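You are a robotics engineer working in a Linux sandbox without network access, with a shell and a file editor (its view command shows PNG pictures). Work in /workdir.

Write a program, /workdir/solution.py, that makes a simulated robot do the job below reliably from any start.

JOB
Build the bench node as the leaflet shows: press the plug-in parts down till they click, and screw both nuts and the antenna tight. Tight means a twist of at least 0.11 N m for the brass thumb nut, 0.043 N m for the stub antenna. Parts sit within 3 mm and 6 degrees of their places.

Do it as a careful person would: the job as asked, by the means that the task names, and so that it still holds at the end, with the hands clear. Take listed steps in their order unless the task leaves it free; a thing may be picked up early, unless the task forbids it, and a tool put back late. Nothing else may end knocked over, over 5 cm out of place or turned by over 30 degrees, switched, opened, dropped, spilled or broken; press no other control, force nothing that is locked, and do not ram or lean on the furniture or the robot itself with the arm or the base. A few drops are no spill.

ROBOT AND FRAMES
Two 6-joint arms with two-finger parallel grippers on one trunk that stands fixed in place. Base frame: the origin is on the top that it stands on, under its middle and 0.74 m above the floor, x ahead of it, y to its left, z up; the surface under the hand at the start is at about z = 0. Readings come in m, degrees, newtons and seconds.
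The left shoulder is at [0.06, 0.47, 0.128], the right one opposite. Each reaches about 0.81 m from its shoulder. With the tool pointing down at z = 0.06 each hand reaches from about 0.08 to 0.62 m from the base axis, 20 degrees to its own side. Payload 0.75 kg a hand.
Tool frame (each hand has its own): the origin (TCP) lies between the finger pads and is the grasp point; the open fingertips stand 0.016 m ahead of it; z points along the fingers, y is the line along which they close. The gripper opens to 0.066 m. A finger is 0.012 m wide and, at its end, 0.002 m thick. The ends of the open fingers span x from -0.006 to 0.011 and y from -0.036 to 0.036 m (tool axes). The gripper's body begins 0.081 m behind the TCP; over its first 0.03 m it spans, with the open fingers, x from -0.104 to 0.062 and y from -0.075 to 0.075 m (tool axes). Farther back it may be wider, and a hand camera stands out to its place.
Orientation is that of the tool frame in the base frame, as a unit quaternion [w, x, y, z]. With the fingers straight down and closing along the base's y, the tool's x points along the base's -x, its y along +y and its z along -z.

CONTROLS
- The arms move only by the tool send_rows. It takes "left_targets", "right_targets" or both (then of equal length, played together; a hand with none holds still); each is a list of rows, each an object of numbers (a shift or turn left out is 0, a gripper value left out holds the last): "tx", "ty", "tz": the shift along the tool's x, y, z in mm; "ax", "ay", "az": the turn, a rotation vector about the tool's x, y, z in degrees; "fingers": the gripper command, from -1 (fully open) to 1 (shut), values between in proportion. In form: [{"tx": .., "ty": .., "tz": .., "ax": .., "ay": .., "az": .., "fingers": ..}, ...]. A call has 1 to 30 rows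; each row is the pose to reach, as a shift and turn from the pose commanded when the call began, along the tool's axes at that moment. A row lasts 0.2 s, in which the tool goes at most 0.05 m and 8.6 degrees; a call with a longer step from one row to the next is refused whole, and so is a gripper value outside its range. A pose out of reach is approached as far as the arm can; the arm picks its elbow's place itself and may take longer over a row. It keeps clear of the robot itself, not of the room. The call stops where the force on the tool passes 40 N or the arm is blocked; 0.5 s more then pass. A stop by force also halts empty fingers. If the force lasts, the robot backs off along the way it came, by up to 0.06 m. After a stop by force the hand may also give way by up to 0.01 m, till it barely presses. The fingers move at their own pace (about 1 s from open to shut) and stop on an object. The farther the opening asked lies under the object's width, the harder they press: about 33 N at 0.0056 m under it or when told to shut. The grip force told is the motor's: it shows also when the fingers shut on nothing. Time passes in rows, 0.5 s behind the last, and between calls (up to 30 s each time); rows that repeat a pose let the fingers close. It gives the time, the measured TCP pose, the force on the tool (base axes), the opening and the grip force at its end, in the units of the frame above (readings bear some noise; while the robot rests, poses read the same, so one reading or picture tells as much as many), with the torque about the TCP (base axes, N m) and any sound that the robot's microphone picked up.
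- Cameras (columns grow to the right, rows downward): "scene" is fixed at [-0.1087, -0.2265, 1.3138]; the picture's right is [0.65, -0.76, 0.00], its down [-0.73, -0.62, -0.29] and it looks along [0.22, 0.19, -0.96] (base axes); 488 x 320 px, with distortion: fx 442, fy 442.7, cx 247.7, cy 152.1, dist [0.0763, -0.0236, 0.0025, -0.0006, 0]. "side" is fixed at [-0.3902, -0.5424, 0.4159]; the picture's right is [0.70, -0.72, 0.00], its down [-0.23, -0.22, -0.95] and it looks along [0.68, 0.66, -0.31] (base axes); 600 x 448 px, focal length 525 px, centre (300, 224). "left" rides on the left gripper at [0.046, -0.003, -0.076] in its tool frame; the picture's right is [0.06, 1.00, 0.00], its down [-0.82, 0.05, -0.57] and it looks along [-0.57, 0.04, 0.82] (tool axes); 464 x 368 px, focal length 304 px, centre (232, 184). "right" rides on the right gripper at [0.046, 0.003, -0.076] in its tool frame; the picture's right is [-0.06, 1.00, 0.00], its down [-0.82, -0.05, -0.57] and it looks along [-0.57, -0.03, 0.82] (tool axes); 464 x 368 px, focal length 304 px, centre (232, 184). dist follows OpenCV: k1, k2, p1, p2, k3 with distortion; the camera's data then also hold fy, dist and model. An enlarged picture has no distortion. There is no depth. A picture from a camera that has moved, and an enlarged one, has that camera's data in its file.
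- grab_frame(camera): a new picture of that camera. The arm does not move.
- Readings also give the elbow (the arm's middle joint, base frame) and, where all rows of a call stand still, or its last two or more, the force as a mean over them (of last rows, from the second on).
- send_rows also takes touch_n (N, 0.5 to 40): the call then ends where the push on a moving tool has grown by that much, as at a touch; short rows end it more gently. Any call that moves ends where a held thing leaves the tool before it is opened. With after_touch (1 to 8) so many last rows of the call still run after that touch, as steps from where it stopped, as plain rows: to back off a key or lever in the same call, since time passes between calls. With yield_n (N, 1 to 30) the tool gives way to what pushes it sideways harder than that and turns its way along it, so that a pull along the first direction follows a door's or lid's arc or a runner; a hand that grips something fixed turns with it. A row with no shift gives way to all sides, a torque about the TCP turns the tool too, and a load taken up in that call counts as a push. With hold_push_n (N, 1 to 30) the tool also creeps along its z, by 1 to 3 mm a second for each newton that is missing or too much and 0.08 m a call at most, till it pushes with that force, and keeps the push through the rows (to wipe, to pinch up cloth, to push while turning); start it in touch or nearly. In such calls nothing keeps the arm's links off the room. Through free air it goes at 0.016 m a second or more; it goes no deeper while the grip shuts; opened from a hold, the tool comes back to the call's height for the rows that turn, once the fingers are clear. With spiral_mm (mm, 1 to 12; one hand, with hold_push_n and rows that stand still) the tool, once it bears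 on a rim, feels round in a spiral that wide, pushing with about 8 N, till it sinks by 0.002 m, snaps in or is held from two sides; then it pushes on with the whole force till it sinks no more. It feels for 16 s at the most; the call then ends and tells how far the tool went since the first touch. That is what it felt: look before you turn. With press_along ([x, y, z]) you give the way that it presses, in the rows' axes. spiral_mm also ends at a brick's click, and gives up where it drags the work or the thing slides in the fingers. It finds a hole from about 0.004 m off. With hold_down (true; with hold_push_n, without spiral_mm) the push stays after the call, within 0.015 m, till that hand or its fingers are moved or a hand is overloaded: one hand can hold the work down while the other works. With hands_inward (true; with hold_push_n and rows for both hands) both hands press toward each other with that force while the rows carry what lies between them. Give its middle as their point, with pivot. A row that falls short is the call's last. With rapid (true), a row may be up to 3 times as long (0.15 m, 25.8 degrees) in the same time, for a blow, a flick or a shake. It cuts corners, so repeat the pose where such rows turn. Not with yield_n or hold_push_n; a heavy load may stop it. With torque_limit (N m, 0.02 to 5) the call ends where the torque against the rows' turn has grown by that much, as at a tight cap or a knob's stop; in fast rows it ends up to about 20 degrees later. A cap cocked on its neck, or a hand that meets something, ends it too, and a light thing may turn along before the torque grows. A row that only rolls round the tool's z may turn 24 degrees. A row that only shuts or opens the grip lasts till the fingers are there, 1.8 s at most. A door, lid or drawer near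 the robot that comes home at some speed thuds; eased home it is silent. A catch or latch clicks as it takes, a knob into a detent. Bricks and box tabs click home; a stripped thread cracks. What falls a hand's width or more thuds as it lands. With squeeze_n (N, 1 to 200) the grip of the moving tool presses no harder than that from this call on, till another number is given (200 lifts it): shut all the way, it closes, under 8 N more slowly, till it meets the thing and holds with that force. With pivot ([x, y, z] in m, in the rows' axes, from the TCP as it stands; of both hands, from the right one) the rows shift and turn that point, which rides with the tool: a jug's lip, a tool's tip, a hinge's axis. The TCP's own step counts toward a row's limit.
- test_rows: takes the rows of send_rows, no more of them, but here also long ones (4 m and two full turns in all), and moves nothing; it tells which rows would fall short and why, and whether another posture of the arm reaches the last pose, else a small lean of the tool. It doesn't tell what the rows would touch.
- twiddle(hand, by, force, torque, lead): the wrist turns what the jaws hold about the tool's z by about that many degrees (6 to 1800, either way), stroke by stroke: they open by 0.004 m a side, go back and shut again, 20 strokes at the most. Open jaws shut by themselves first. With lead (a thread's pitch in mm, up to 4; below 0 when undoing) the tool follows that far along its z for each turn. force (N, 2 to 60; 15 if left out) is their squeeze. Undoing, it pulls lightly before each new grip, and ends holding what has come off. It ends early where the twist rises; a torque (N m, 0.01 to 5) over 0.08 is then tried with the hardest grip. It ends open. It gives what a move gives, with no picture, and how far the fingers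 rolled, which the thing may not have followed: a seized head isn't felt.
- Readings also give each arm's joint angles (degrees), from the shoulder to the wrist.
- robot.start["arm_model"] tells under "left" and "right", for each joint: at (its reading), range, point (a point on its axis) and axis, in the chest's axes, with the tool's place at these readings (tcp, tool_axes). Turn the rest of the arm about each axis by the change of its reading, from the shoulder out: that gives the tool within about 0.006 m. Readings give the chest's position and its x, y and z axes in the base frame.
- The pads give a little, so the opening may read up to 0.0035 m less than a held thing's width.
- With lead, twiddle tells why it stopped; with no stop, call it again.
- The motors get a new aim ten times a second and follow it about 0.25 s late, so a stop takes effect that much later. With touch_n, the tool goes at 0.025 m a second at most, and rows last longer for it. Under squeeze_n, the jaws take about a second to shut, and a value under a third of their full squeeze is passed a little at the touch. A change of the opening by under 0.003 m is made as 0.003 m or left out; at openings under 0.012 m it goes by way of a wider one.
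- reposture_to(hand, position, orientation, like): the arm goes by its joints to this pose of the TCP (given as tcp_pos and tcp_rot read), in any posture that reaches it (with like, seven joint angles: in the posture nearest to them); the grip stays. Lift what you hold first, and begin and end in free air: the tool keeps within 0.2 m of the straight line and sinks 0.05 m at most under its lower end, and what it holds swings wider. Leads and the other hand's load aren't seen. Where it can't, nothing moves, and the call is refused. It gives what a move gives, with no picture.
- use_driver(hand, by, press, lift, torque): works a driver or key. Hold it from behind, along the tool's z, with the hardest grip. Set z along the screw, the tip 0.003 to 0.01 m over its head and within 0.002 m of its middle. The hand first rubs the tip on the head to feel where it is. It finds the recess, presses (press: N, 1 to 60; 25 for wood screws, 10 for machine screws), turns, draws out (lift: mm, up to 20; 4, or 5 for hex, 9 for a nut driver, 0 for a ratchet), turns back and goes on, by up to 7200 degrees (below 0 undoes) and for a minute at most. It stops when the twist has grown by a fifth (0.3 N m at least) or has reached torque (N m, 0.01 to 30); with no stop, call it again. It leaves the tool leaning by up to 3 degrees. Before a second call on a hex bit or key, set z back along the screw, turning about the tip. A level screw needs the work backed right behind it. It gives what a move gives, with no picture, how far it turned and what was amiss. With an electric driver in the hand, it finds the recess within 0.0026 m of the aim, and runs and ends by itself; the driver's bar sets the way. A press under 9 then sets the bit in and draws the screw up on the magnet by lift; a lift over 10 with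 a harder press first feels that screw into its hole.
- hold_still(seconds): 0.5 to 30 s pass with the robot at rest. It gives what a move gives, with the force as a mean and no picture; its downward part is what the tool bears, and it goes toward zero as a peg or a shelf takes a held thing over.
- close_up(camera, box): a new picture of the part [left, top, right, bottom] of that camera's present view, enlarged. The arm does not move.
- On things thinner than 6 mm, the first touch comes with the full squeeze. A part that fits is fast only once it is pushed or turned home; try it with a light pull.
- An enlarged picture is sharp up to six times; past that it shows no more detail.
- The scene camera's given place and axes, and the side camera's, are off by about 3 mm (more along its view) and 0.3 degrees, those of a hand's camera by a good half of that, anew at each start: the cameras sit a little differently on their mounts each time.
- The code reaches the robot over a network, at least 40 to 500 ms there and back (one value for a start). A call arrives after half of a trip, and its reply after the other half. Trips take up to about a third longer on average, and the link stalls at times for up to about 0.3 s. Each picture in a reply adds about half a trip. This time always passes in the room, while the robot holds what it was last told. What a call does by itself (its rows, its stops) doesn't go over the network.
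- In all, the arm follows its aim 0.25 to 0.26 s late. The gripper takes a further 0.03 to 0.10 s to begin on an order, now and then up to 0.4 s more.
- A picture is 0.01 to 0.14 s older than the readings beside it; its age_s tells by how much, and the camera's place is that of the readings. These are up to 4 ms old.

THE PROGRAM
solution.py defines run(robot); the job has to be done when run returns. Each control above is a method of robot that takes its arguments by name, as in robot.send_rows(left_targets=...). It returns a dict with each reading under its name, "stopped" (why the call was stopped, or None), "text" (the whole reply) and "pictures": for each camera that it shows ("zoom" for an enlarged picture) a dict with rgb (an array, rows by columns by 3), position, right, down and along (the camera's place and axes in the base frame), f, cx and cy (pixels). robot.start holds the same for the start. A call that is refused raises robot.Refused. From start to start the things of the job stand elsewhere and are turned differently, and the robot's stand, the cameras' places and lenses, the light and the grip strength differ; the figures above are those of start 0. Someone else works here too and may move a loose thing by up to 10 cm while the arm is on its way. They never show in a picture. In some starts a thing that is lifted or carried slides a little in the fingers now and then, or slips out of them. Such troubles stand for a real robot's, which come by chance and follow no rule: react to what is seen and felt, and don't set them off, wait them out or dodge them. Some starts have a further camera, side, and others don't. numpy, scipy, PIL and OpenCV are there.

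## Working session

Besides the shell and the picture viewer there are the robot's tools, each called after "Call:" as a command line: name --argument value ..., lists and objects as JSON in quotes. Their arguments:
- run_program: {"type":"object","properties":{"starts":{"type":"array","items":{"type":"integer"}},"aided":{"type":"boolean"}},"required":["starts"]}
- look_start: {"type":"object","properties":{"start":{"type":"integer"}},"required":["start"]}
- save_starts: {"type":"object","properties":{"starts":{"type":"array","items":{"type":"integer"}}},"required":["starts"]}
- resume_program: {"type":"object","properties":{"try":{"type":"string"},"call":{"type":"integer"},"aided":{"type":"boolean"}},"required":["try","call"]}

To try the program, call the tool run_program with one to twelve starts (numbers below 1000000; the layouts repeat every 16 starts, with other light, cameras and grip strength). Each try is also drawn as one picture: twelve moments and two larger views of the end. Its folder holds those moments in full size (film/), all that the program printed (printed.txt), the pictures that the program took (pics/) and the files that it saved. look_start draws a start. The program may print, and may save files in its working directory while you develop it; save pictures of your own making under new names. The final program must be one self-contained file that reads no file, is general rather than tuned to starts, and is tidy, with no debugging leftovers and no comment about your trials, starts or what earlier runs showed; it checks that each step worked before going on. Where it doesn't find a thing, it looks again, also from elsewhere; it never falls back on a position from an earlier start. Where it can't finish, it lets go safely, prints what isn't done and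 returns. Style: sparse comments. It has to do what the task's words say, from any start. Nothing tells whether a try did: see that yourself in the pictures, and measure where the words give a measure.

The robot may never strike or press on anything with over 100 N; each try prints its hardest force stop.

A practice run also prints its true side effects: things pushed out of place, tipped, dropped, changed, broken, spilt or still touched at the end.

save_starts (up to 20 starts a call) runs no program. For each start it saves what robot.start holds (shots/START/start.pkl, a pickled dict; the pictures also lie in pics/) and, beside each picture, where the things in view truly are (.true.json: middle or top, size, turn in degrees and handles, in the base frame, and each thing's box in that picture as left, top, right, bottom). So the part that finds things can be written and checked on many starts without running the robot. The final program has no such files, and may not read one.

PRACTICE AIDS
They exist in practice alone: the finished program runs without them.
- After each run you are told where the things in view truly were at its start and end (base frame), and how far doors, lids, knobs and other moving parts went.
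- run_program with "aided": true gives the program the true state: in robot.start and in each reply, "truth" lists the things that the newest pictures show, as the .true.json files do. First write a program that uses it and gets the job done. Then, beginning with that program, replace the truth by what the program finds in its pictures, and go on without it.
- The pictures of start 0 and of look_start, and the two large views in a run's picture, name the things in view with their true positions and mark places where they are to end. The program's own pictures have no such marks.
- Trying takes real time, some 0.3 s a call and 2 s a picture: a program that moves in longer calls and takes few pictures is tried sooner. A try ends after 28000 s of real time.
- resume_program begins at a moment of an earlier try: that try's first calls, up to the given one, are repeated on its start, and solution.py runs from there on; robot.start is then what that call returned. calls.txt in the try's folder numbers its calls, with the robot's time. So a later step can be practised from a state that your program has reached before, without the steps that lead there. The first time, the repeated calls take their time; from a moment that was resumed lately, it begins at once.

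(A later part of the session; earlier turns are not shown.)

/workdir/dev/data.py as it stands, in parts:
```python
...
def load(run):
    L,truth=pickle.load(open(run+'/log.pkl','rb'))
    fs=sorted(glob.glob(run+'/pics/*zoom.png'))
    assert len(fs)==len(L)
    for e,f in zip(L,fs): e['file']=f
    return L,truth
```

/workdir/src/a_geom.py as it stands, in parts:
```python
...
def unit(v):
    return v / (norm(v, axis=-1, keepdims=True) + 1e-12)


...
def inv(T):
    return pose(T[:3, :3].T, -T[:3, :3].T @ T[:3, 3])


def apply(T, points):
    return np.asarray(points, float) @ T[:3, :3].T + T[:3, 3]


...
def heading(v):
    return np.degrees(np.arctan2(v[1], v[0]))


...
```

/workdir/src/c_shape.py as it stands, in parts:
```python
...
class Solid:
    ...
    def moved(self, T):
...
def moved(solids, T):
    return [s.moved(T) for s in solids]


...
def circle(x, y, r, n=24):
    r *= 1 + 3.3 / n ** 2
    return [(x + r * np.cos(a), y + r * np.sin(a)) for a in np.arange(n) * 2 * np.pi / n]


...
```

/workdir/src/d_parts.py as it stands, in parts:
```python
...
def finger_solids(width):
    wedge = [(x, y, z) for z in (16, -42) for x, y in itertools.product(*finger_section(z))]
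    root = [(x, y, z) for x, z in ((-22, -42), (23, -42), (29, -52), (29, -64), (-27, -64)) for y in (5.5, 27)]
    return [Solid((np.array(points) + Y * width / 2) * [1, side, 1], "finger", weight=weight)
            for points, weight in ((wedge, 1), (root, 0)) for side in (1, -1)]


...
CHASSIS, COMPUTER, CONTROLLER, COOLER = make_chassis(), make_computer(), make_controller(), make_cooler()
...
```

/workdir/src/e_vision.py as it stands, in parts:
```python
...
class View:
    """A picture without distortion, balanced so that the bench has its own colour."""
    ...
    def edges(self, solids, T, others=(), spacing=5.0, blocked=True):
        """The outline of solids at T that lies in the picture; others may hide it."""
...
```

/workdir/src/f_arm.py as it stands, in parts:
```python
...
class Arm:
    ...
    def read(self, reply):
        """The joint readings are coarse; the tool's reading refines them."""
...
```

```bash
cd /workdir && cat src/g_plan.py src/h_sight.py src/i_job.py
```

```text
# ---------------------------------------------------------------- planning

GRID, GRID_SIZE = np.array([-150.0, -750.0]), (900, 1500)
BACK, LIFT, PLAY = 45.0, 40.0, 3.5


class Thing:
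    def __init__(self, kind, T=None):
        self.kind, self.T, self.seated = kind, T, False

    @property
    def middle(self):
        return apply(self.T, self.kind.middle)

    def solids(self):
        return moved(self.kind.solids, self.T)

    def hull(self):
        return apply(self.T, self.kind.hull)


def paint_on(grid, points, value):
    polygon = cv2.convexHull(np.round((points[:, :2] - GRID)[:, ::-1] * 16).astype(np.int32))
    cv2.fillConvexPoly(grid, polygon, float(value), cv2.LINE_8, 4)


def fixtures():
    """Heights of what stands round the work: the robot's pole and arm bases, the leaflets and the bins."""
    x, y = np.ogrid[:GRID_SIZE[0], :GRID_SIZE[1]]
    x, y = x + GRID[0], y + GRID[1]
    heights = np.clip((x - 488) * 1.9, 0, 270) + 0 * y
    heights = np.maximum(heights, np.where((x > 488) & (y > 60), 85, 0))
    heights = np.maximum(heights, np.where(y < -470, np.clip((x - 440) * 1.9, 0, 270), 0))
    for middle, radius, height in (((0, 0), 52, 50), ((0, 0), 40, 110), ((-25, 0), 45, 600), ((60, 470), 110, 12),
                                   ((60, -470), 110, 12), ((60, 470), 75, 400), ((60, -470), 75, 400)):
        heights = np.maximum(heights, np.where(np.hypot(x - middle[0], y - middle[1]) < radius, height, 0))
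    return heights.astype(np.float32)


class Relief:
    """Heights over the bench on a 1 mm grid, widened a little for the fingers and more for the rest of the hand."""

    def __init__(self, ground, things):
        heights = np.zeros(GRID_SIZE, np.float32)
        for solid in sorted((s for thing in things for s in thing.solids()), key=lambda s: s.corners[:, 2].max()):
            paint_on(heights, solid.corners, solid.corners[:, 2].max())
        self.heights = np.maximum(heights, ground)
        self.near = cv2.dilate(self.heights, cv2.getStructuringElement(cv2.MORPH_CROSS, (3, 3)))
        self.far = cv2.dilate(self.heights, np.ones((25, 25)))

    @staticmethod
    def at(grid, points):
        cell = np.clip(np.round(points[..., :2] - GRID).astype(np.int32), 0, np.array(GRID_SIZE) - 1)
        return grid[cell[..., 0], cell[..., 1]]

    def over(self, grid, poses, points):
        """The least height of the points over the grid, for each pose."""
        P = (points @ poses[..., :3, :3].swapaxes(-1, -2) + poses[..., None, :3, 3]).astype(np.float32)
        return (P[..., 2] - self.at(grid, P)).min(-1)

    def clearance(self, poses, width, load=()):
        points = np.concatenate([BODY, finger_points(width)[::3], np.reshape(load, (-1, 3))])
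        return self.over(self.far, poses, points)


def lean_of(poses):
    return np.degrees(np.arccos(np.clip(-poses[..., 2, 2], -1, 1)))


def grip_costs(arm, relief, kind, poses, rise=LIFT, lean_cost=1.0, play=PLAY):
    """For each pose of a thing and each grip: what taking or leaving it there costs, and the tool's pose for that."""
    G = np.array([grip.G for grip in kind.grips])
    tools = np.asarray(poses)[:, None, None] @ kind.symmetry[None, None] @ G[None, :, None]
    costs = np.full(tools.shape[:3], np.inf)
    n, g, s = np.nonzero((tools[..., 2, 2] < -np.cos(np.radians(61))) & (np.abs(tools[..., 2, 1]) < 0.45))
    T = tools[n, g, s]
    q = arm.joints(T)
    room = np.min([joint_room(arm.side, v) for v in (q, arm.joints(T @ shift(z=-BACK)), arm.joints(shift(z=rise) @ T))], 0)
    cost = (np.array([grip.cost for grip in kind.grips])[g] + lean_cost * (lean_of(T) / 45) ** 2
            + 0.3 * np.square(np.maximum(1 - room / (5, 10, 15, 20, 20, 30), 0)).sum(1) + 0.1 * (q[:, 3] / 90) ** 2)
    widths = np.array([grip.width for grip in kind.grips])[g]
    for width in set(widths):
        k = np.flatnonzero((widths == width) & (room.min(1) > 1))
        fingers = np.r_[finger_points(min(width + 2 * play, WIDEST)), finger_points(width)[:36]]
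        for part in np.array_split(k, len(k) // 1500 + 1):
            body = relief.over(relief.far, T[part], BODY)
            good = (relief.over(relief.near, T[part], fingers) > 0.9) & (body > 5)
            part, body = part[good], body[good]
            costs[n[part], g[part], s[part]] = cost[part] + 0.03 * np.maximum(15 - body, 0)
    return costs, tools


def route(arm, relief, goal, width):
    """Joint postures that take the hand and its load over everything to the goal."""
    load = apply(arm.hold, arm.load.kind.hull) if arm.load else ()
    ends, hub, best = [arm.pose, goal], np.array([270.0, 240.0 * SIDE[arm.side], 0.0]), (-np.inf, None)
    for level, pull in ((0, 0), (70, 0), (100, 0), (130, 0), (100, 40), (130, 40), (130, 90), (180, 90), (180, 160)):
        ways = [shift(*(unit((hub - T[:3, 3]) * (1, 1, 0)) * pull + Z * max(level - T[2, 3], 0))) @ T for T in ends]
        stops = [arm.q, *arm.joints(np.array(ways)), arm.joints(goal)]
        if np.isnan(stops).any() or (level and arm.room(np.array(ways)).min() < 0):
            continue
        legs = []
        for a, b in zip(stops, stops[1:]):
            n = int(np.ceil(max(np.abs(b - a) / (4.5, 4.5, 5.5, 7, 7, 7.2)) - 0.02))
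            legs.append([a + (b - a) * (i + 1) / n for i in range(n)])
        poses = np.array([arm.pose_at(q) for q in [stops[1]] + legs[1]])
        clear = relief.clearance(poses, width, load).min()
        if clear > best[0] + 1:
            best = clear, sum(legs, [])
        if clear > 14:
            break
    if best[0] < 0:
        raise Trouble("no clear way for the " + arm.side + " arm")
    return best[1] or [arm.q]


ATTITUDES = np.array([turn(Z * yaw) @ pose(DOWN) @ turn(Y * pitch) @ turn(X * side) for yaw in range(0, 360, 20)
                      for pitch in (-30, -15, 0, 12, 24, 36, 50) for side in (-30, -15, 0, 15, 30)])


def viewpoints(arm, relief, point, distances, spot=(0, -0.2)):
    """Clear poses from which the camera has the point at that spot of its picture, with the lines of sight."""
    poses = np.repeat(ATTITUDES, len(distances), 0)
    rays = poses[:, :3, :3] @ arm.eye[:3, :3] @ unit(np.r_[spot, 1.0])
    sights = rays * np.tile(distances, len(ATTITUDES))[:, None]
    poses[:, :3, 3] = point - sights - poses[:, :3, :3] @ arm.eye[:3, 3]
    good = np.flatnonzero((arm.room(poses) > 3) & (rays[:, 2] < -0.5))
    good = good[relief.clearance(poses[good], WIDEST) > 25]
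    return poses[good], sights[good]


def best_viewpoint(arm, relief, point, distance, bearing=-Z):
    poses, sights = viewpoints(arm, relief, point, distance * np.array([0.8, 1, 1.3, 1.7]))
    if not len(poses):
        return None, np.inf
    cost = (np.degrees(np.arccos(np.clip(unit(sights) @ unit(bearing), -1, 1))) / 12 + np.abs(poses[:, 2, 1])
            + 3 * np.abs(np.log(norm(sights, axis=1) / distance)) + np.abs(arm.joints(poses) - arm.q).max(1) / 80)
    return poses[cost.argmin()], cost.min()


def free_spots(relief, anchors, radius):
    """Near each anchor, the place with the most bare bench round it."""
    room = cv2.distanceTransform((relief.heights[::5, ::5] < 0.5).astype(np.uint8), cv2.DIST_L2, 5) * 5
    places = np.stack(np.indices(room.shape), -1) * 5.0 + GRID
    merit = np.where(room > radius + 10, np.minimum(room, radius + 55), -np.inf)
    return [places[np.unravel_index((merit - 0.35 * norm(places - a, axis=-1)).argmax(), room.shape)] for a in anchors]


def stages(relief, kind):
    """Poses in which a thing may be put down to be taken anew, with their costs."""
    anchors = [(240, 0), (310, 0), (270, -120), (270, 120), (300, -260), (300, 260)]
    found = []
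    for x, y in {tuple(spot) for spot in free_spots(relief, np.array(anchors), kind.radius)}:
        for R, cost in kind.lies:
            for yaw in (0,) if kind.round and abs(R[2, 2]) > 0.99 else range(0, 360, 30):
                if cost is not None:
                    found.append((kind.resting(rot(Z * yaw) @ R, x, y), cost))
    return np.array([T for T, _ in found]), np.array([cost for _, cost in found])


class Carry:
    """An arm takes a thing with the tool at first and leaves it with the tool at last."""

    def __init__(self, arm, grip, first, last, final):
        self.arm, self.grip, self.first, self.last, self.final = arm, grip, first, last, final


def plan_carry(arms, relief, thing, finish, shunned):
    """The first carry of the cheapest way to the goal. finish holds each arm's costs and tool poses there."""
    kind, hop = thing.kind, 1.2
    start = [grip_costs(arm, relief, kind, [thing.T]) for arm in arms]
    for arm, tool in shunned:
        costs, tools = start[arms.index(arm)]
        costs += 2.0 * ((tools[..., :3, :3] * tool[:3, :3]).sum((-1, -2)) > 2.9)
    take = np.array([costs[0].min(1) for costs, _ in start])
    leave = np.array([costs.min((0, 2)) for costs, _ in finish])
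    direct = leave
    if (take + leave).min() > hop + 0.5:
        poses, extra = stages(relief, kind)
        staged = [grip_costs(arm, relief, kind, poses) for arm in arms]
        stage = np.stack([costs.min(2) for costs, _ in staged], 1)
        extra = extra + hop + norm(poses[:, :2, 3] - thing.T[:2, 3], axis=1) / 1000
        for _ in range(4):
            onward = stage + ((stage + leave).min((1, 2)) + extra)[:, None, None]
            leave = np.minimum(direct, onward.min(0))
    if not np.isfinite((take + leave).min()):
        raise Trouble("no grip takes the " + kind.name + " to its place")
    a, g = np.unravel_index((take + leave).argmin(), take.shape)
    first = start[a][1][0, g, start[a][0][0, g].argmin()]
    final = direct[a, g] <= leave[a, g]
    costs, tools = finish[a] if final else staged[a]
    n = costs[:, g].min(1).argmin() if final else onward[:, a, g].argmin()
    note("plan", kind.name, arms[a].side, "final", final, "cost", take[a, g], leave[a, g], "lean", lean_of(first), lean_of(tools[n, g, costs[n, g].argmin()]), "w", kind.grips[g].width)  #D
    return Carry(arms[a], kind.grips[g], first, tools[n, g, costs[n, g].argmin()], final)


# ---------------------------------------------------------------- calibration

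TIP = shift(z=16)
OFFSET_DOUBT = np.array([1.5, 1.0, 1.0, 4.0, 4.0, 4.0, 0.2, 0.2, 0.1])


def calibrate_eye(arm):
    """Find the camera's true place on the hand from the open fingertips in its picture."""
    picture, _, width = arm.snap(np.tile(arm.camera["rgb"].shape[1::-1], 2) * (0.2, 0.1, 0.8, 0.7))
    found = fit([View(picture, arm.eye, arm.bench)], moved(finger_solids(width), inv(TIP)), TIP,
                (24, 16, 10, 6, 4, 3, 3), loose=(2, 2, 3, 0.2, 0.2, 0.2))
    note("eye", arm.side, found.support, found.T[:3, 3] - TIP[:3, 3], rotvec(found.T))  #D
    if found.support > 0.4:
        arm.eye, arm.lean = TIP @ inv(found.T) @ arm.eye, np.zeros(3)
    return found.support > 0.4


def adjust_offsets(arms, sightings, board):
    """Joint offsets, turns of the cameras about the fingertips and a level pose of the board that fit all sightings."""
    stiff = np.diag(1 / np.r_[OFFSET_DOUBT, OFFSET_DOUBT, 1e3, 1e3, 1e3] ** 2)
    slack = np.diag(np.square([0.3, 0.3, 0.4, 0.25, 0.25, 0.06]))
    for width in (1e5, 1e4, 300, 40, 15, 15):
        H, misfits = stiff.copy(), []
        g = -stiff @ np.r_[arms[0].offsets, arms[0].lean, arms[1].offsets, arms[1].lean, 0, 0, 0]
        for arm, q, seen, spread in sightings:
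            tool = arm.pose_at(q)
            T, tip = tool @ arm.eye @ seen, tool @ TIP
            miss = np.r_[board[:3, 3] - T[:3, 3], rotvec(board @ inv(T))]
            J, k = np.zeros((6, 21)), 9 * arms.index(arm)
            J[:, k:k + 6], J[:, 18:] = jacobian(arm.side, q + arm.offsets, T[:3, 3]), -np.eye(6)[:, [0, 1, 5]]
            J[:, k + 6:k + 9] = np.r_[np.radians(np.cross(tip[:3, :3].T, T[:3, 3] - tip[:3, 3])).T, tip[:3, :3]]
            W = np.linalg.inv(spread + slack)
            misfits.append(miss @ W @ miss)
            W /= 1 + misfits[-1] / width
            H, g = H + J.T @ W @ J, g + J.T @ W @ miss
        step = np.linalg.solve(H, g)
        for arm, own in zip(arms, step[:18].reshape(2, 9)):
            arm.offsets, arm.lean = arm.offsets + own[:6], arm.lean + own[6:]
            arm.eye = TIP @ turn(own[6:]) @ inv(TIP) @ arm.eye
        board = shift(*step[18:20]) @ board @ turn(Z * step[20])
    return board, np.array(misfits)


# ---------------------------------------------------------------- the job

ON_BENCH, ON_SEAT = (6, 6, 1.5, 0.7, 0.7, 8), (1.5, 1.5, 1.0, 0.3, 0.3, 0.7)


class Lost(Trouble):
    """A thing is not where it was."""


class Job:
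    def __init__(self, robot):
        self.robot = robot
        self.arms = [Arm(robot, "right"), Arm(robot, "left")]
        self.ground = fixtures()
        self.things = [Thing(kind) for kind in [CHASSIS, REST, REST, PEGS] + [step.kind for step in STEPS]]
        self.working = None
        self.the(CHASSIS).seated = True

    def the(self, kind):
        return next(thing for thing in self.things if thing.kind is kind)

    def standing(self, *but):
        held = [arm.load for arm in self.arms]
        return [thing for thing in self.things if thing.T is not None and thing not in but and thing not in held]

    def relief(self, *but):
        return Relief(self.ground, self.standing(*but))

    def round_about(self, thing):
        """Solids that may hide parts of the thing."""
        near = [t for t in self.standing(thing) if norm(t.middle - thing.middle) < t.kind.radius + thing.kind.radius + 15]
        return sum([t.solids() for t in near], [])

    # ------------------------------------------------------------ moving about

    def park(self, arm):
        home = pose(rot(Z * -20 * SIDE[arm.side]) @ DOWN, (300, 440 * SIDE[arm.side], 200))
        arm.follow(route(arm, self.relief(), home, WIDEST), WIDEST)

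    def travel(self, arm, T, opening=None):
        if self.working is not arm:
            self.park(self.arms[self.arms[0] is arm])
            self.working = arm
        arm.follow(route(arm, self.relief(), T, max(arm.width, opening or 0)), opening)

    def calibrate(self):
        board, sightings, centre = self.the(COMPUTER), [], shift(*COMPUTER.middle)
        for arm in self.arms:
            shots, own = [], []
            for n in range(9):
                poses, sights = viewpoints(arm, self.relief(), board.middle, np.array([230, 330, 440]))
                q = arm.joints(poses)
                novelty = np.min([norm((q - seen) * (1.5, 2, 1.5, 1, 1.3, 0.5), axis=1) for seen in own], 0) if own else 0
                self.travel(arm, poses[(novelty - 0.15 * np.abs(q - arm.q).max(1) + 80 * -unit(sights)[:, 2]).argmax()], WIDEST)
                if n == 0:
                    calibrate_eye(arm)
                view = arm.look(board.hull(), 45 if n < 2 else 14)
                found = search(view, COMPUTER, [board.T @ turn(Z * a) for a in ((-8, 0, 8) if n < 2 else (0,))],
                               50 if n < 2 else 15, (30, 30, 30, 8, 8, 8))
                found = refine([view], COMPUTER, found.T, 1.5, (30, 30, 30, 8, 8, 8))
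                show(view, COMPUTER, found, "cal")  #D
                own.append(arm.q)
                if found.support > 0.55:
                    sightings.append((arm, arm.q, inv(view.T) @ found.T @ centre, found.spread))
                    middle, misfits = adjust_offsets(self.arms, sightings, board.T @ centre)
                    board.T = middle @ inv(centre)
                    note("cal", arm.side, arm.offsets, board.T[:3, 3], misfits)  #D
                if sum(s[0] is arm for s in sightings) >= 6:
                    break

    # ------------------------------------------------------------ looking at things

    def place(self, thing, T):
        """Set a thing's pose; the node moves as one."""
        D = T @ inv(thing.T)
        for other in [t for t in self.things if t.seated] if thing.seated else [thing]:
            other.T = D @ other.T

    def check(self, arm, thing, doubt, loose=ON_BENCH, least=0.5, earlier=()):
        """Look at a thing from where the hand is and correct its pose; tells whether it was there."""
        view = arm.look(thing.hull(), doubt + 3)
        others, T = self.round_about(thing), thing.T
        if doubt > 5:
            T, doubt = search(view, thing.kind, [T], doubt, loose, others).T, 1
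        found = refine([*earlier, view], thing.kind, T, doubt, loose, others, prior=thing.T)
        for v in [*earlier, view]: show(v, thing.kind, found, "check", others, thing.T)  #D
        if found.support > least and found.length > 15:
            self.place(thing, found.T)
        return found.support > least

    def check_hold(self, arm, doubt=1.5):
        thing = arm.load
        view = arm.look(apply(arm.pose @ arm.hold, thing.kind.hull), 4)
        view.blockers = view.blockers[:4]
        found = refine([view], thing.kind, arm.pose @ arm.hold, doubt, (doubt, 0.3, doubt * 0.6, 0.7, 2 * doubt, 0.7), axes=arm.pose)
        show(view, thing.kind, found, "hold", (), arm.pose @ arm.hold, arm.pose)  #D
        if found.support > 0.45:
            arm.hold = inv(arm.pose) @ found.T
        thing.T = arm.pose @ arm.hold

    # ------------------------------------------------------------ taking and leaving

    def pick(self, thing, carry):
        arm, grip, G = carry.arm, carry.grip, inv(thing.T) @ carry.first
        self.travel(arm, thing.T @ G @ shift(z=-BACK), WIDEST)
        if not self.check(arm, thing, 12):
            raise Lost(thing)
        relief = self.relief(thing)
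        opening = next((w for w in np.minimum(grip.width + np.array([20, 13]), WIDEST)
                        if relief.over(relief.near, thing.T @ G, finger_points(w + 2)) > 0.5), grip.width + 2 * PLAY)
        arm.move(thing.T @ G @ shift(z=-16), opening=opening)
        self.check(arm, thing, 2)
        arm.move(shift(z=3) @ thing.T @ G @ shift(z=-3), 6)
        arm.poise(thing.T @ G, PAD, 2.5, 0.7, 4)
        for _ in range(3):
            if arm.miss(thing.T @ G)[2] < -0.7:
                arm.dip(-arm.miss(thing.T @ G)[2] - 0.2)
        note("pick miss", arm.miss(thing.T @ G), "force", arm.force)  #D
        arm.fingers(0)
        note("gripped", thing.kind.name, arm.width, grip.width, arm.reply[arm.side + "_gripper_force"], "force", arm.force, "moved", arm.miss(thing.T @ G))  #D
        if abs(arm.width + 1.5 - grip.width) > 4:
            raise Trouble("the fingers missed the " + thing.kind.name)
        hold, point = inv(arm.pose) @ thing.T, apply(G @ inv(grip.G), grip.point)
        at = apply(hold, point)
        R = swing(hold[:3, :3] @ G[:3, 1], Y) @ hold[:3, :3]
        arm.load, arm.hold, arm.symmetry = thing, pose(R, at * (1, 0, 1) - R @ point), G @ inv(grip.G)
        arm.move(shift(z=LIFT) @ arm.pose, 8)
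        self.check_hold(arm)

    def let_go(self, arm, play):
        thing, width = arm.load, arm.width + 2 + 2 * play
        thing.T = arm.pose @ arm.hold
        arm.fingers(min(width, WIDEST))
        arm.load = None
        arm.move(arm.pose @ shift(z=-BACK), 8)

    def put(self, carry):
        arm, thing = carry.arm, carry.arm.load
        goal = carry.last @ inv(carry.grip.G) @ inv(arm.symmetry)
        self.travel(arm, shift(z=LIFT) @ goal @ inv(arm.hold))
        self.check_hold(arm)
        arm.move(shift(z=6) @ goal @ inv(arm.hold))
        arm.poise(goal @ inv(arm.hold), PAD, 3, 1.5, 2)
        for _ in range(5):
            before = arm.miss(goal @ inv(arm.hold))[2]
            arm.dip(max(-before, 0) + 1.5)
            note("put", arm.miss(goal @ inv(arm.hold)), arm.force)  #D
            if arm.miss(goal @ inv(arm.hold))[2] - before < 0.6 * (max(-before, 0) + 1.5):
                break
        self.let_go(arm, PLAY)
        thing.T = goal
        arm.fingers(WIDEST)
        self.check(arm, thing, 8)

    def sight_base(self, arm, base, T, point):
        """Look at the base past the thing in the hand, with the hand turned as at T."""
        big, views, relief = arm.load.kind.radius > 40, [], self.relief()
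        load = apply(arm.hold, arm.load.kind.hull)
        for spot in ((-0.55, -0.4), (0.55, -0.4)) if big else ((0, -0.36),):
            ray = T[:3, :3] @ arm.eye[:3, :3] @ unit(np.r_[spot, 1.0])
            ways = np.array([pose(T[:3, :3], point - ray * distance - T[:3, :3] @ arm.eye[:3, 3])
                             for distance in ((210, 190, 240, 175, 280) if big else (135, 150, 125, 170, 190))])
            ways = ways[(arm.room(ways) > 0) & (relief.clearance(ways, arm.width, load) > 4)]
            if len(ways):
                self.travel(arm, ways[0])
                views.append(arm.look(base.hull(), 7))
        note("sight_base views", len(views))  #D
        return self.check(arm, base, 4, (4, 4, 2, 0.5, 0.5, 2), earlier=views[:-1])

    def seat(self, step, carry):
        arm, thing, base = carry.arm, carry.arm.load, self.the(step.base)
        turned = inv(base.T @ step.seat) @ carry.last @ inv(carry.grip.G) @ inv(arm.symmetry)

        def tool(height):
            return base.T @ step.seat @ shift(z=height) @ turned @ inv(arm.hold)

        def sunk():
            return apply(inv(base.T @ step.seat), apply(arm.pose @ arm.hold @ inv(turned), (0, 0, 0)))

        big = thing.kind.radius > 40
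        self.sight_base(arm, base, tool(0), apply(base.T @ step.seat, (0, 0, -LOWER if big else step.depth)))
        self.check_hold(arm)
        self.travel(arm, tool(step.depth + 22))
        foot = apply(arm.hold @ inv(turned), (-16, -22, 0) if big else (0, 0, 0))
        for attempt in range(4):
            arm.move(tool(step.depth + 5), 6)
            if not big:
                self.check(arm, base, 1.5, ON_SEAT)
            self.check_hold(arm, 1)
            arm.poise(tool(step.depth), foot, 2.5, 0.35)
            note("hover", sunk() - Z * step.depth, rotvec(arm.pose @ inv(tool(0))), arm.force)  #D
            snapshot(arm, "hover")  #D
            for _ in range(3):
                arm.dip(min(sunk()[2] - step.depth + 3, 4), foot)
                note("dip", sunk() - Z * step.depth, arm.force)  #D
                if sunk()[2] < step.depth - 2.2:
                    break
            snapshot(arm, "dipped")  #D
            self.check_hold(arm, 1)
            note("dipped", sunk() - Z * step.depth, arm.force)  #D
            if sunk()[2] < step.depth - 2.2 or not big:
                break
        for height in np.linspace(step.depth - 3, -1, int(step.depth / 8) + 2)[1:]:
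            text = arm.move(tool(height), 3, free=False)
            note("down", height, sunk(), arm.force)  #D
            if sunk()[2] > height + 2.5:
                break
        snapshot(arm, "down")  #D
        if step.click:
            for force in (6, 10, 14, 18, 22, 26, 30):
                text = arm.push(force, foot)
                note("push", force, sunk(), arm.force)  #D
                if "click" in text:
                    break
            snapshot(arm, "pushed")  #D
            self.check_hold(arm, 1)  #D
            arm.push(0, foot)
            note("push", 0, sunk(), arm.force)  #D
        if step.twist:
            for _ in range(4):
                arm.read(self.robot.twiddle(hand=arm.side, by=1500, torque=step.twist * 1.4, lead=1.0))
                arm.lose_track(4, 0.5)
                note("twiddle", sunk(), arm.force, arm.reply["stopped"], arm.q)  #D
                snapshot(arm, "twiddled")  #D
                if arm.reply["stopped"]:
                    break
        self.let_go(arm, 2)
        thing.T, thing.seated = base.T @ step.seat @ turned, True
        arm.fingers(WIDEST)
        self.check(arm, base, 2, (1.5, 1.5, 1, 0.3, 0.3, 1))
        v = arm.look(thing.hull(), 5); show(v, thing.kind, refine([v], thing.kind, thing.T, 2, (0.3, 0.3, 4, 1, 1, 2), self.round_about(thing)), "after", self.round_about(thing), thing.T)  #D

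    def finish_costs(self, step, relief):
        goal, finish = self.the(step.base).T @ step.seat, []
        for arm in self.arms:
            costs, tools = grip_costs(arm, relief, step.kind, [goal], step.depth + 25, 4.0, 2.0)
            if step.twist:
                costs[lean_of(tools) > 4] = np.inf
            finish.append((costs, tools))
        return finish

    def do(self, step):
        for _ in range(6):
            loose = [thing for thing in self.things if thing.kind is step.kind and not thing.seated]
            thing = loose[0]
            relief = self.relief(thing)
            carry = plan_carry(self.arms, relief, thing, self.finish_costs(step, relief), [])
            try:
                self.pick(thing, carry)
            except Lost:
                relocate(self, thing)
                continue
            if carry.final:
                return self.seat(step, carry)
            self.put(carry)
```

```bash
cd /workdir && cat dev/debug.py dev/aided.py dev/load.py dev/bundle.py dev/pm.py dev/x6.py
```

```text
import pickle,time,re,os,traceback
np.set_printoptions(precision=2,suppress=True,linewidth=250)
_LOG=open('log.txt','w'); _N=[0]; _S={'calls':0,'time':0,'truth':{}}
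os.makedirs('dbg',exist_ok=True)
def note(*a):
    _LOG.write(f"[{_S['calls']} {_S['time']:.0f}s c{time.process_time():.0f}] "+' '.join(f'{x:.2f}' if isinstance(x,(float,np.floating)) else str(x) for x in a)+'\n'); _LOG.flush()
def sounds(text):
    return ' | '.join(l for l in text.split('\n') if not re.match(r'(time|left_|right_|chest|(left|right) joints allow|stops so far)',l))
def _save(im,tag):
    _N[0]+=1; cv2.imwrite(f'dbg/{_N[0]:03d}_{tag}.jpg',im,[cv2.IMWRITE_JPEG_QUALITY,88]); return _N[0]
def show(view,kind,found,tag,others=(),before=None,axes=None):
    im=np.ascontiguousarray(view.rgb[...,::-1]).astype(np.uint8)
    for u in view.edges(kind.solids,found.T,others,5)[1]: cv2.circle(im,(int(u[0]*16),int(u[1]*16)),10,(255,0,255),-1,cv2.LINE_AA,4)
    cv2.putText(im,f'{found.support:.2f} {found.score:.2f}',(3,360),0,.5,(0,255,255))
    n=_save(im,tag); extra=()
    if before is not None:
        A=np.eye(3) if axes is None else axes[:3,:3].T
        extra=('d',A@(apply(found.T,kind.middle)-apply(before,kind.middle)),A@rotvec(found.T@inv(before)))
    note(f'#{n}',tag,kind.name,'sup',found.support,'len',int(found.length),*extra)
def snapshot(arm,tag):
    _save(np.ascontiguousarray(arm.snap((100,30,364,240))[0]['rgb'][...,::-1]),tag)
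class Proxy:
    def __init__(s,r): s.r=r; s.start=r.start; s.Refused=r.Refused; s.keep(r.start)
    def keep(s,r):
        _S['time']=r.get('time',_S['time'])
        for t in r.get('truth',[]) or []: _S['truth'][(t['name'],tuple(t['centre']))]=t
    def __getattr__(s,n):
        def f(**k):
            r=getattr(s.r,n)(**k); _S['calls']+=1; s.keep(r)
            if n not in('close_up','grab_frame','test_rows') and sounds(r['text']).strip(): note('  reply',n,sounds(r['text']))
            return r
        return f
ALLKINDS=[k for k in list(globals().values()) if isinstance(k,Kind)]
class _P(pickle.Pickler):
    def persistent_id(s,o):
        if isinstance(o,Kind): return o.name
        if isinstance(o,Proxy): return 'robot'
        if isinstance(o,type) and o.__name__ in('Job','Arm','Thing','Friction'): return 'class '+o.__name__
def checkpoint(job,tag):
    job.robot.hold_still(seconds=0.5)
    g=job.ground; job.ground=None
    with open(f'state_{tag}.pkl','wb') as f: _P(f).dump((job,_S['calls']))
    job.ground=g; note('checkpoint',tag,'call',_S['calls'])
def restore(robot,path):
    px=Proxy(robot)
    class U(pickle.Unpickler):
        def persistent_load(s,i):
            return px if i=='robot' else globals()[i[6:]] if i.startswith('class ') else next(k for k in ALLKINDS if k.name==i)
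    job,_S['calls']=U(open(path,'rb')).load(); job.ground=fixtures(); return job
_TR=open('trace.txt','w')
def trace(arm,start,goal,way):
    _TR.write(f"{_S['calls']} {arm.side[0]} d {goal-start} way {np.round(way).astype(int)} err {arm.q-goal} mm {(arm.pose@shift(*PAD)-arm.pose_at(goal)@shift(*PAD))[:3,3]} st {arm.friction.state[6:]}\n"); _TR.flush()
NAMES={'node chassis':CHASSIS,'computer board':COMPUTER,'controller board':CONTROLLER,'nylon spacer':SPACER,'chip cooler':COOLER,'brass thumb nut':NUT,'four-pole plug':GREEN,'three-pole plug':ORANGE,'radio module':RADIO,'clip-in fan':FAN,'stub antenna':ANTENNA,'board rest':REST,'peg block':PEGS}
def true_pose(k,t):
    R=rot(Z*t['yaw'])@(rot(X*t['tilt']) if k is CONTROLLER else rot(Y*-90) if t['tilt']>45 else np.eye(3))
    T=pose(R,np.array(t['centre'])*1000+0.5*Z-R@k.middle)
    if k is COMPUTER: T[2,3]=23.6
    return T
def from_truth(job):
    for t in _S['truth'].values():
        k=NAMES.get(t['name']); th=next((x for x in job.things if x.kind is k and x.T is None),None)
        if th is not None: th.T=true_pose(k,t)
    note('missing',[x.kind.name for x in job.things if x.T is None])
def first_look(job,th):
    arm=job.arms[int(th.T[1,3]>0)]; T,_=best_viewpoint(arm,job.relief(),th.middle,230); job.travel(arm,T,WIDEST); v=arm.look(th.hull(),10)
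    c=shift(*th.middle); f=search(v,th.kind,[c@turn(Z*a)@inv(c)@th.T for a in range(0,360,10 if th.kind in(ORANGE,GREEN) else 90)],8,ON_BENCH)
    show(v,th.kind,f,'first',(),th.T); th.T=f.T
def relocate(job,th):
    for a in job.arms: job.park(a)
    _S['truth']={}; job.robot.grab_frame(camera='scene')
    ts=[true_pose(th.kind,t) for t in _S['truth'].values() if NAMES.get(t['name']) is th.kind]
    th.T=min(ts,key=lambda T:min(100,norm(T[:3,3]-th.T[:3,3]))+T[2,3]); note('relocated',th.kind.name,th.T[:3,3]); first_look(job,th)
def run(robot):
    try:
        if RESUME: job=restore(robot,f'/workdir/runs/{RESUME[0]}/state_{RESUME[1]}.pkl'); first=int(RESUME[1])
        else:
            job=Job(Proxy(robot)); first=0
            for a in job.arms: job.park(a)
            job.robot.grab_frame(camera='scene')
            from_truth(job)
            job.calibrate()
            for th in job.things:
                if th.kind in(ORANGE,GREEN,CONTROLLER,FAN,CHASSIS): first_look(job,th)
        for n,step in list(enumerate(STEPS))[first:LAST]:
            checkpoint(job,n); note('=====',step.kind.name); job.do(step)
        checkpoint(job,LAST)
    except Exception: note(traceback.format_exc())
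import glob,pickle
exec(''.join(open(f).read() for f in sorted(glob.glob('/workdir/src/*.py'))))
np.set_printoptions(precision=2,suppress=True,linewidth=220)
def note(*a): pass
def show(*a,**k): pass
def plot(series,out,cols=6,size=300):
    ims=[]
    for title,sets,lim in series:
        im=np.full((size,size,3),255,np.uint8); (x0,x1),(y0,y1)=lim
        P=lambda x,y:(int((x-x0)/(x1-x0)*size),int(size-(y-y0)/(y1-y0)*size))
        cv2.line(im,P(x0,0),P(x1,0),(200,200,200)); cv2.line(im,P(0,y0),P(0,y1),(200,200,200)); cv2.rectangle(im,(0,0),(size-1,size-1),0)
        for (xs,ys),c in zip(sets,[(255,0,0),(0,0,255),(0,160,0),(0,0,0)]):
            for x,y in zip(xs,ys): cv2.circle(im,P(x,y),2,c,-1)
        cv2.putText(im,f'{title} {lim}',(3,12),0,.38,0); ims.append(im)
    while len(ims)%cols: ims.append(ims[0]*0)
    cv2.imwrite(out,np.vstack([np.hstack(ims[i:i+cols]) for i in range(0,len(ims),cols)]))
def gravity(h,q):
    T,P,A=chain(h,q); m=[0,0.8,0.35,0.4,0.2,0.6]
    c=[P[0],(P[1]+P[2])/2,(P[2]+P[3])/2,(P[3]+P[4])/2,(P[4]+P[5])/2,apply(T,(-10,0,-90))]
    return np.array([sum(A[j]@np.cross(c[k]-P[j],-Z*9.81*m[k]) for k in range(j,6)) for j in range(6)])/1000
import sys; sys.path.insert(0,'/workdir/dev')
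from pm import *
import pickle
from mont import mont
def edge_table(S):
    E=np.concatenate([s.edges for s in S]); sid=np.concatenate([[i]*len(s.edges) for i,s in enumerate(S)]); return E,sid
def refine(name,views,Ts,fixed=(),iters=5,reaches=(6,5,4,3,3),others=None,sig=1.5,loose=None):
    fn,p=M[name]; keys=[k for k in p if k not in fixed]; p0=dict(p)
    for it in range(iters):
        S=fn(p); E,sid=edge_table(S); D=[]
        for k in keys:
            q=P(p); q[k]+=0.004; E2,s2=edge_table(fn(q)); d=np.zeros((len(E),2,3))
            for i in np.unique(sid):
                a=np.flatnonzero(sid==i); b=E2[s2==i]
                if len(b)==len(a) and np.allclose(b[:,:6],E[a,:6]): continue
                b=np.r_[b[:,:6],b[:,[3,4,5,0,1,2]]]
                m=np.abs(E[a,None,:6]-b[None]).sum(2); j=m.argmin(1)
                d[a]=np.where((m.min(1)<0.1)[:,None],(b[j]-E[a,:6])/0.004,0).reshape(-1,2,3)
            D.append(d)
        D=np.array(D); n=len(keys)
        H=np.eye(n)/sig**2; g=np.array([p0[k]-p[k] for k in keys])/sig**2; sup=[]
        for vi,v in enumerate(views):
            oth=others[vi] if others else ()
            f=fit([v],S,Ts[vi],(reaches[it],3),oth,loose=loose or (10,10,10,6,6,6)); T=Ts[vi]=f.T; sup.append(f.support)
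            pts,at,nr,w,a,b=v.edges(S,T,oth,3); off,cl=v.steps(at,nr,a,b,reaches[it])
            wd=reaches[it]*0.45
            merit=cl/(1+(off/wd)**2)**2; j=merit.argmax(1); r=np.arange(len(j)); off=off[r,j]; w=w*merit[r,j]/3
            A=E[:,:3];B=E[:,3:6]-A
            t=np.clip(((pts[:,None]-A)*B).sum(2)/(B*B).sum(1),0,1)
            e=norm(pts[:,None]-A-t[...,None]*B,axis=2).argmin(1); t=t[r,e][:,None]
            Pw=apply(T,pts); dep=apply(inv(v.T),Pw)[:,2:]
            pull=np.c_[nr*v.f,-(nr*(at-v.centre)).sum(1)]/dep@v.T[:3,:3].T
            Jp=np.c_[pull,np.radians(np.cross(Pw-T[:3,3],pull))]
            Jk=((D[:,e,0]*(1-t)+D[:,e,1]*t)*(pull@T[:3,:3])).sum(2).T
            Hpp=(Jp.T*w)@Jp+np.diag(1/np.square(loose or (10,10,10,6,6,6.))); Hkp=(Jk.T*w)@Jp
            H+=(Jk.T*w)@Jk-Hkp@np.linalg.solve(Hpp,Hkp.T); g+=(Jk.T*w)@off-Hkp@np.linalg.solve(Hpp,(Jp.T*w)@off)
        d=np.clip(np.linalg.solve(H,g)*1.3,-1,1); sd=np.sqrt(np.diag(np.linalg.inv(H)))
        for k,x in zip(keys,d): p[k]=float(p[k]+x)
        for k in p:
            if k in('fl','rl','pl','cl','ul','c','ac','sc'): p[k]=max(p[k],0.15)
    print(name,len(views),'support',np.round(np.median(sup),2),' '.join(f'{k}={p[k]:.2f}'+('?' if s>0.12 else '') for k,s in zip(keys,sd)))
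    try: J=json.load(open('/workdir/dev/params.json'))
    except: J={}
    J[name]=dict(p); json.dump(J,open('/workdir/dev/params.json','w'))
    return Ts
FIX={'node':('f',),'four-pole':('f','H'),'three-pole':('f','H'),'radio':('f','sy','lh'),'clip-in':('f','s','H'),'chip':('sx','H'),'nylon':('r',),'brass':('r','H'),'stub':('H','r')}
if __name__=='__main__':
    D=pickle.load(open('/workdir/dev/poses.pkl','rb'))
    for name in sys.argv[1:]:
        fs=[f for f,(n,T,s) in D.items() if n==name]; med=np.median([D[f][2] for f in fs]); fs=[f for f in fs if D[f][2]>0.8*med]
        Ts=refine(name,[mkview(f) for f in fs],[D[f][1] for f in fs],FIX.get(name,()))
"""parametric models for measuring"""
import sys; sys.path.insert(0,'/workdir')
import numpy as np
src=''.join(open(f'/workdir/old/src1/{n}.py').read() for n in('a_geom','b_kin','c_shape','e_vision'))
exec(src)
class P(dict):
    __getattr__=dict.__getitem__
HOLES=[(-45,-22),(13,-22)]
def ctrl(p):
    S=[box(0,0,104,58,-p.t,0,'navy')]
    S+=[decal(circle(x,p.hy,p.hr),0,'hole') for x in(p.hx0,p.hx1)]
    S+=socket(p.fx,p.fy,p.fsx,p.fsy,p.fw,p.fl,0,p.fh,'grey')
    S+=socket(p.rx,p.ry,p.rsx,p.rsy,p.rw,p.rl,0,p.rh,'red')
    S+=socket(p.px,p.gy,p.psx,p.gsy,p.pw,p.pl,0,p.ph,'green')
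    S+=socket(p.px,p.oy,p.psx,p.osy,p.pw,p.pl,0,p.ph,'orange')
    S+=[box(p.ax,p.ay,p.ab,p.ab,0,p.ah,'brass'),lathe(p.ax,p.ay,[(p.ar,p.ah),(p.ar,p.at-p.ac),(p.ar-p.ac,p.at)],'brass')]
    S+=[box(p.ux,p.uy,p.usx,p.usy,p.uz,-p.t,'black')]
    return S
def comp(p):
    S=[box(0,0,104,58,-p.t,0,'pcb')]
    S+=[decal(circle(x,y,p.hr),0,'hole') for x in(p.hx0,p.hx1) for y in(p.hy,-p.hy)]
    S+=socket(p.cx,p.cy,p.csx,p.csy,p.cw,p.cl,0,p.ch,'black')
    S+=socket(p.ux,p.uy,p.usx,p.usy,p.uw,p.ul,0,p.uh,'black')
    S+=[decal(rect(p.ux,p.uy,p.usx,p.usy),0,'black',weight=0)]
    S+=[box(p.cx,p.cy,p.ds,p.ds,0,p.dh,'metal')]
    S+=[box(p.x1,p.y1,p.sx1,p.sy1,0,p.h1,'metal'),box(p.x2,p.y2,p.sx2,p.sy2,0,p.h2,'metal'),box(p.x2,p.y3,p.sx2,p.sy2,0,p.h2,'metal')]
    S+=[box(p.ix,p.iy,p.isz,p.isz,0,p.ih,'slate',weight=0.5)]
    return S
def chassis(p):
    S=[box(0,0,136,80,0,p.t,'metal',fillet=p.f),box(p.ix,0,p.isx,p.isy,p.t,p.t2,'metal')]
    S+=[box(p.wx,0,p.wt,p.wy,p.t2,p.wh,'metal',fillet=p.f),box(p.lx,0,p.lt,p.wy,p.t2,p.lh,'metal',fillet=p.f),box(p.bx,0,p.bt,p.by,p.t2,p.bh,'metal')]
    for x in(p.hx0,p.hx1):
        S+=[rod(x,y,p.br,p.t2,p.bh,'metal') for y in(p.hy,-p.hy)]
        S+=[lathe(x,p.hy,[(p.sr,p.bh),(p.sr,p.sh-p.sc),(p.st,p.sh)],'metal'),lathe(x,-p.hy,[(p.sr,p.bh),(p.sr,p.pm),(p.pt,p.ph)],'metal')]
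    return S
def plug(n,col):
    def f(p):
        L=p.L
        S=[box(0,0,p.bx,L,p.th,p.H,col,fillet=p.f)]
        def sec(g): 
            a,b=p.tx/2-g,p.tl/2-g
            return [(-a,-b),(a,-b),(a,b-p.k),(a-p.k,b),(-a,b)]
        S+=[Solid(layer(sec(p.c),0)+layer(sec(0),p.cz)+layer(sec(0),p.th),col)]
        S+=[box(p.bx/2+0.01,(i-(n-1)/2)*p.pitch,0.02,p.ww,p.w0,p.w1,'black') for i in range(n)]
        return S
    return f
def radio(p):
    return [box(0,0,p.sx,p.sy,p.th,p.H,'red',fillet=p.f),box(0,p.ly,p.lx,p.ls,p.H,p.lh,'metal'),box(0,0,p.tx,p.ty,0,p.th,'black')]
def fan(p):
    m=p.m; a=p.s/2-p.mi
    return [box(0,0,p.s,p.s,p.th,p.H,'black',fillet=p.f),decal(circle(0,0,p.hr),p.H+p.hz,'white'),decal([(a,a),(a-m,a),(a,a-m)],p.H,'white'),box(0,0,p.tx,p.ty,0,p.th,'black'),decal(circle(0,0,p.r,16),p.H-0.01,'finger',weight=0.5)]
def cooler(p):
    return [box(0,0,p.sx,p.sy,p.th,p.bh,'metal'),box(0,0,p.tx,p.ty,0,p.th,'metal')]+[box((i-3.5)*p.pitch,0,p.ft,p.sy,p.bh,p.H,'metal') for i in range(8)]
def spacer(p):
    return [rod(0,0,p.r,0,p.H,'white'),decal(circle(0,0,p.hr),p.H,'hole')]
def nut(p):
    return [rod(0,0,p.r,p.th,p.H,'brass'),rod(0,0,p.br,0,p.th,'brass'),decal(circle(0,0,p.hr),p.H,'black')]
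def antenna(p):
    return [rod(0,0,p.r,0,p.th,'brass'),lathe(0,0,[(p.r1,p.th),(p.r2,p.H-p.c),(p.r3,p.H)],'black')]
M={
'controller':(ctrl,P(t=1.6,hx0=-45,hx1=13,hy=-22,hr=3,fx=-15.5,fy=4.7,fsx=26.5,fsy=20.5,fw=2.5,fl=1,fh=5,rx=19,ry=12.5,rsx=12.5,rsy=20.5,rw=2,rl=1,rh=5,px=44,gy=13,oy=-15.5,psx=9,gsy=20,osy=15,pw=2,pl=1,ph=7,ax=-45,ay=20,ab=8,ah=5,ar=2.8,at=14,ac=.6,ux=-16,uy=22,usx=38,usy=7,uz=-18)),
'computer':(comp,P(t=1.6,hx0=-45,hx1=13,hy=-22,hr=3,cx=-16,cy=-3,csx=27,csy=20,cw=2.3,cl=1,ch=5,ux=-16,uy=21,usx=38,usy=7,uw=2,ul=1,uh=8,ds=14,dh=1.5,x1=43,y1=-18,sx1=20,sy1=16,h1=13.5,x2=44,y2=1,y3=19,sx2=17,sy2=13.5,h2=15.5,ix=14,iy=-1,isz=9,ih=1)),
'node':(chassis,P(t=3,f=.3,ix=0,isx=122,isy=66,t2=6,wx=-59.5,wt=3,wy=66,wh=30,lx=59.5,lt=3,lh=12,bx=46,bt=4,by=52,bh=11,hx0=-45,hx1=13,hy=-22,br=4.5,sr=2.3,sh=43,sc=1,st=1.6,pm=13,pt=1,ph=16)),
'four-pole':(plug(4,'green'),P(L=22.3,bx=12,th=8,H=22,f=.5,tx=8.5,tl=19.5,k=2.5,c=1,cz=1.5,pitch=5.08,ww=3.6,w0=10.5,w1=15.5)),
'three-pole':(plug(3,'orange'),P(L=17.2,bx=12,th=8,H=22,f=.5,tx=8.5,tl=14.5,k=2.5,c=1,cz=1.5,pitch=5.08,ww=3.6,w0=10.5,w1=15.5)),
'radio':(radio,P(sx=16,sy=24,th=6,H=17,f=.6,ly=-4,lx=13,ls=14,lh=19,tx=12,ty=20)),
'clip-in':(fan,P(s=36,th=6,H=19,f=.3,hr=6,hz=0,m=7,mi=.5,tx=26,ty=20,r=15)),
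'chip':(cooler,P(sx=28,sy=20,th=3,bh=6,tx=26,ty=19,pitch=3.8,ft=1.3,H=16)),
'nylon':(spacer,P(r=6,H=20,hr=2.8)),
'brass':(nut,P(r=10,th=7,H=15,br=5.5,hr=2.7)),
'stub':(antenna,P(r=6,th=7,r1=5.8,r2=4.5,r3=3,c=3,H=49)),
}
import json,os
if os.path.exists('/workdir/dev/params.json'):
    for k,v in json.load(open('/workdir/dev/params.json')).items(): M[k][1].update({a:b for a,b in v.items() if a in M[k][1]})
def mkview(f,bench=None):
    j=json.load(open(f.replace('.png','.json'))); j['rgb']=cv2.imread(f)[...,::-1]
    R=np.c_[j['right'],j['down'],j['along']]; u,_,vt=np.linalg.svd(R)
    return View(j,pose(u@vt,np.array(j['position'])*1000),COLOUR[0] if bench is None else bench)
def draw(v,S,T,others=(),k=1,crop=False):
    im=cv2.resize(np.ascontiguousarray(v.rgb[...,::-1]).astype(np.uint8),None,fx=k,fy=k,interpolation=cv2.INTER_CUBIC)
    pts,at,*_=v.edges(S,T,others,3)
    for u in (at+.5)*k-.5: cv2.circle(im,(int(round(u[0]*16)),int(round(u[1]*16))),9,(255,0,255),-1,cv2.LINE_AA,4)
    if crop and len(at):
        a=np.maximum((at.min(0)-12)*k,0).astype(int); b=((at.max(0)+12)*k).astype(int); im=im[a[1]:b[1],a[0]:b[0]]
        s=crop/max(im.shape); im=cv2.resize(im,None,fx=s,fy=s,interpolation=cv2.INTER_AREA if s<1 else cv2.INTER_CUBIC)
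    return im
exec(open('/workdir/dev/aided.py').read().split('def run(')[0])
def run(robot):
    job=Job(Proxy(robot)); rng=np.random.default_rng(1); D=[]
    for a in job.arms: job.park(a)
    job.robot.grab_frame(camera='scene'); from_truth(job)
    def rec(arm,tag,aims):
        D.append(dict(side=arm.side,tag=tag,aims=np.array(aims),q=arm.q.copy(),t=arm.reply['time'],force=arm.force.copy())); pickle.dump(D,open('data.pkl','wb'))
    try:
        arm=job.arms[int(robot.start['right_tcp_pos'][0]<0.3)]
        job.travel(arm,pose(rot(Z*-40*SIDE[arm.side])@DOWN,(250,80*SIDE[arm.side],130)),WIDEST)
        home=arm.aim; band=np.array([.25,1.1,.55,.25,.35,.3])
        for n in range(6):
            aim=home+rng.uniform(-1,1,6)*band
            arm.send([aim+1.25*(-1)**(k//2)*(1-k/30)*band for k in range(20)]+[aim]); rec(arm,'dither',[aim])
            for k in range(5): arm.send([aim]*2); rec(arm,'zero',[aim])
            for d in (.5,.5,.5,.3,.3,-1.5,-1.5,-.5,-.3,2.8,.3):
                new=aim+SHOULDER*d; arm.send([aim+(new-aim)*s for s in(.33,.66,1,1)]); aim=new; rec(arm,f'j2 {d}',[aim])
        job.calibrate(); th=job.the(CHASSIS); first_look(job,th); V=[]
        for arm in job.arms:
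          for az in range(0,360,45):
            for el in (35,55):
                b=-rot(Z*az)@rot(Y*-el)@X; T,c=best_viewpoint(arm,job.relief(),th.middle,190,b)
                if T is None: continue
                s=unit(th.middle-apply(T@arm.eye,(0,0,0)))
                if angle(s,b)>14: continue
                job.travel(arm,T,WIDEST); v=arm.look(th.hull(),4); V.append((v.rgb.astype(np.uint8),v.T,v.f,v.centre,v.bench,arm.pose,'all'))
                for P in ([(-68,-40,0),(-30,-10,45)],[(0,10,0),(68,40,15)]):
                    v=arm.look(apply(th.T,P),6); V.append((v.rgb.astype(np.uint8),v.T,v.f,v.centre,v.bench,arm.pose,'part'))
        pickle.dump((V,th.T),open('views.pkl','wb'))
    except Exception: note(traceback.format_exc())
```

```bash
cd /workdir && cat > /tmp/ch.py <<'E'
exec(open('/workdir/dev/load.py').read())
V,T=pickle.load(open('runs/015_start1/views.pkl','rb'))
def mk(v):
    rgb,Tc,f,c,b,tool,tag=v
    w=View(dict(rgb=rgb,f=f,cx=c[0]+.5,cy=c[1]+.5),Tc,b,moved(finger_solids(66),tool)); w.tag=tag; return w
views=[mk(v) for v in V]
def draw(v,S,T,k=2):
    im=cv2.resize(np.ascontiguousarray(v.rgb[...,::-1]).astype(np.uint8),None,fx=k,fy=k,interpolation=cv2.INTER_CUBIC)
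    pts,at,*_=v.edges(S,T,(),4)
    for u in (at+.5)*k-.5: cv2.circle(im,(int(round(u[0]*16)),int(round(u[1]*16))),12,(255,0,255),-1,cv2.LINE_AA,4)
    return im
if __name__=='__main__':
    for i,v in enumerate(views):
        s=unit(apply(inv(T),v.T[:3,3])); print(i,v.tag,round(v.f),int(heading(s)),int(np.degrees(np.arcsin(s[2]))),end=' | ')
    parts=[i for i,v in enumerate(views) if v.tag=='part']
    ims=[draw(views[i],CHASSIS.solids,T,1) for i in parts[:24]]
    cv2.imwrite('/tmp/a.jpg',np.vstack([np.hstack(ims[i:i+4]) for i in range(0,12,4)]))
E
python3 /tmp/ch.py
```

```text
0 all 516 -99 40 | 1 part 762 -99 40 | 2 part 1480 -99 40 | 3 all 558 -100 54 | 4 part 837 -100 54 | 5 part 1462 -100 54 | 6 all 442 -60 41 | 7 part 1006 -60 41 | 8 part 837 -60 41 | 9 all 554 -60 54 | 10 part 1418 -60 54 | 11 part 1038 -60 54 | 12 all 516 -9 65 | 13 part 1785 -9 65 | 14 part 994 -9 65 | 15 all 557 136 39 | 16 part 1213 136 39 | 17 part 1100 136 39 | 18 all 556 119 54 | 19 part 1693 119 54 | 20 part 1015 119 54 | 21 all 625 160 41 | 22 part 891 160 41 | 23 part 1431 160 41 | 24 all 614 178 55 | 25 part 952 178 55 | 26 part 1131 178 55 | 27 all 637 -143 39 | 28 part 818 -143 39 | 29 part 1263 -143 39 | 30 all 586 -140 54 | 31 part 935 -140 54 | 32 part 1119 -140 54 | 33 all 540 -84 63 | 34 part 982 -84 63 | 35 part 1074 -84 63 | 36 all 537 -57 40 | 37 part 1371 -57 40 | 38 part 992 -57 40 | 39 all 562 -56 55 | 40 part 1628 -56 55 | 41 part 1027 -56 55 | 42 all 599 -17 41 | 43 part 1785 -17 41 | 44 part 1066 -17 41 | 45 all 562 -16 54 | 46 part 1787 -16 54 | 47 part 1087 -16 54 | 48 all 570 25 46 | 49 part 1784 25 46 | 50 part 1098 25 46 | 51 all 586 33 56 | 52 part 1784 33 56 | 53 part 1045 33 56 | 
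```

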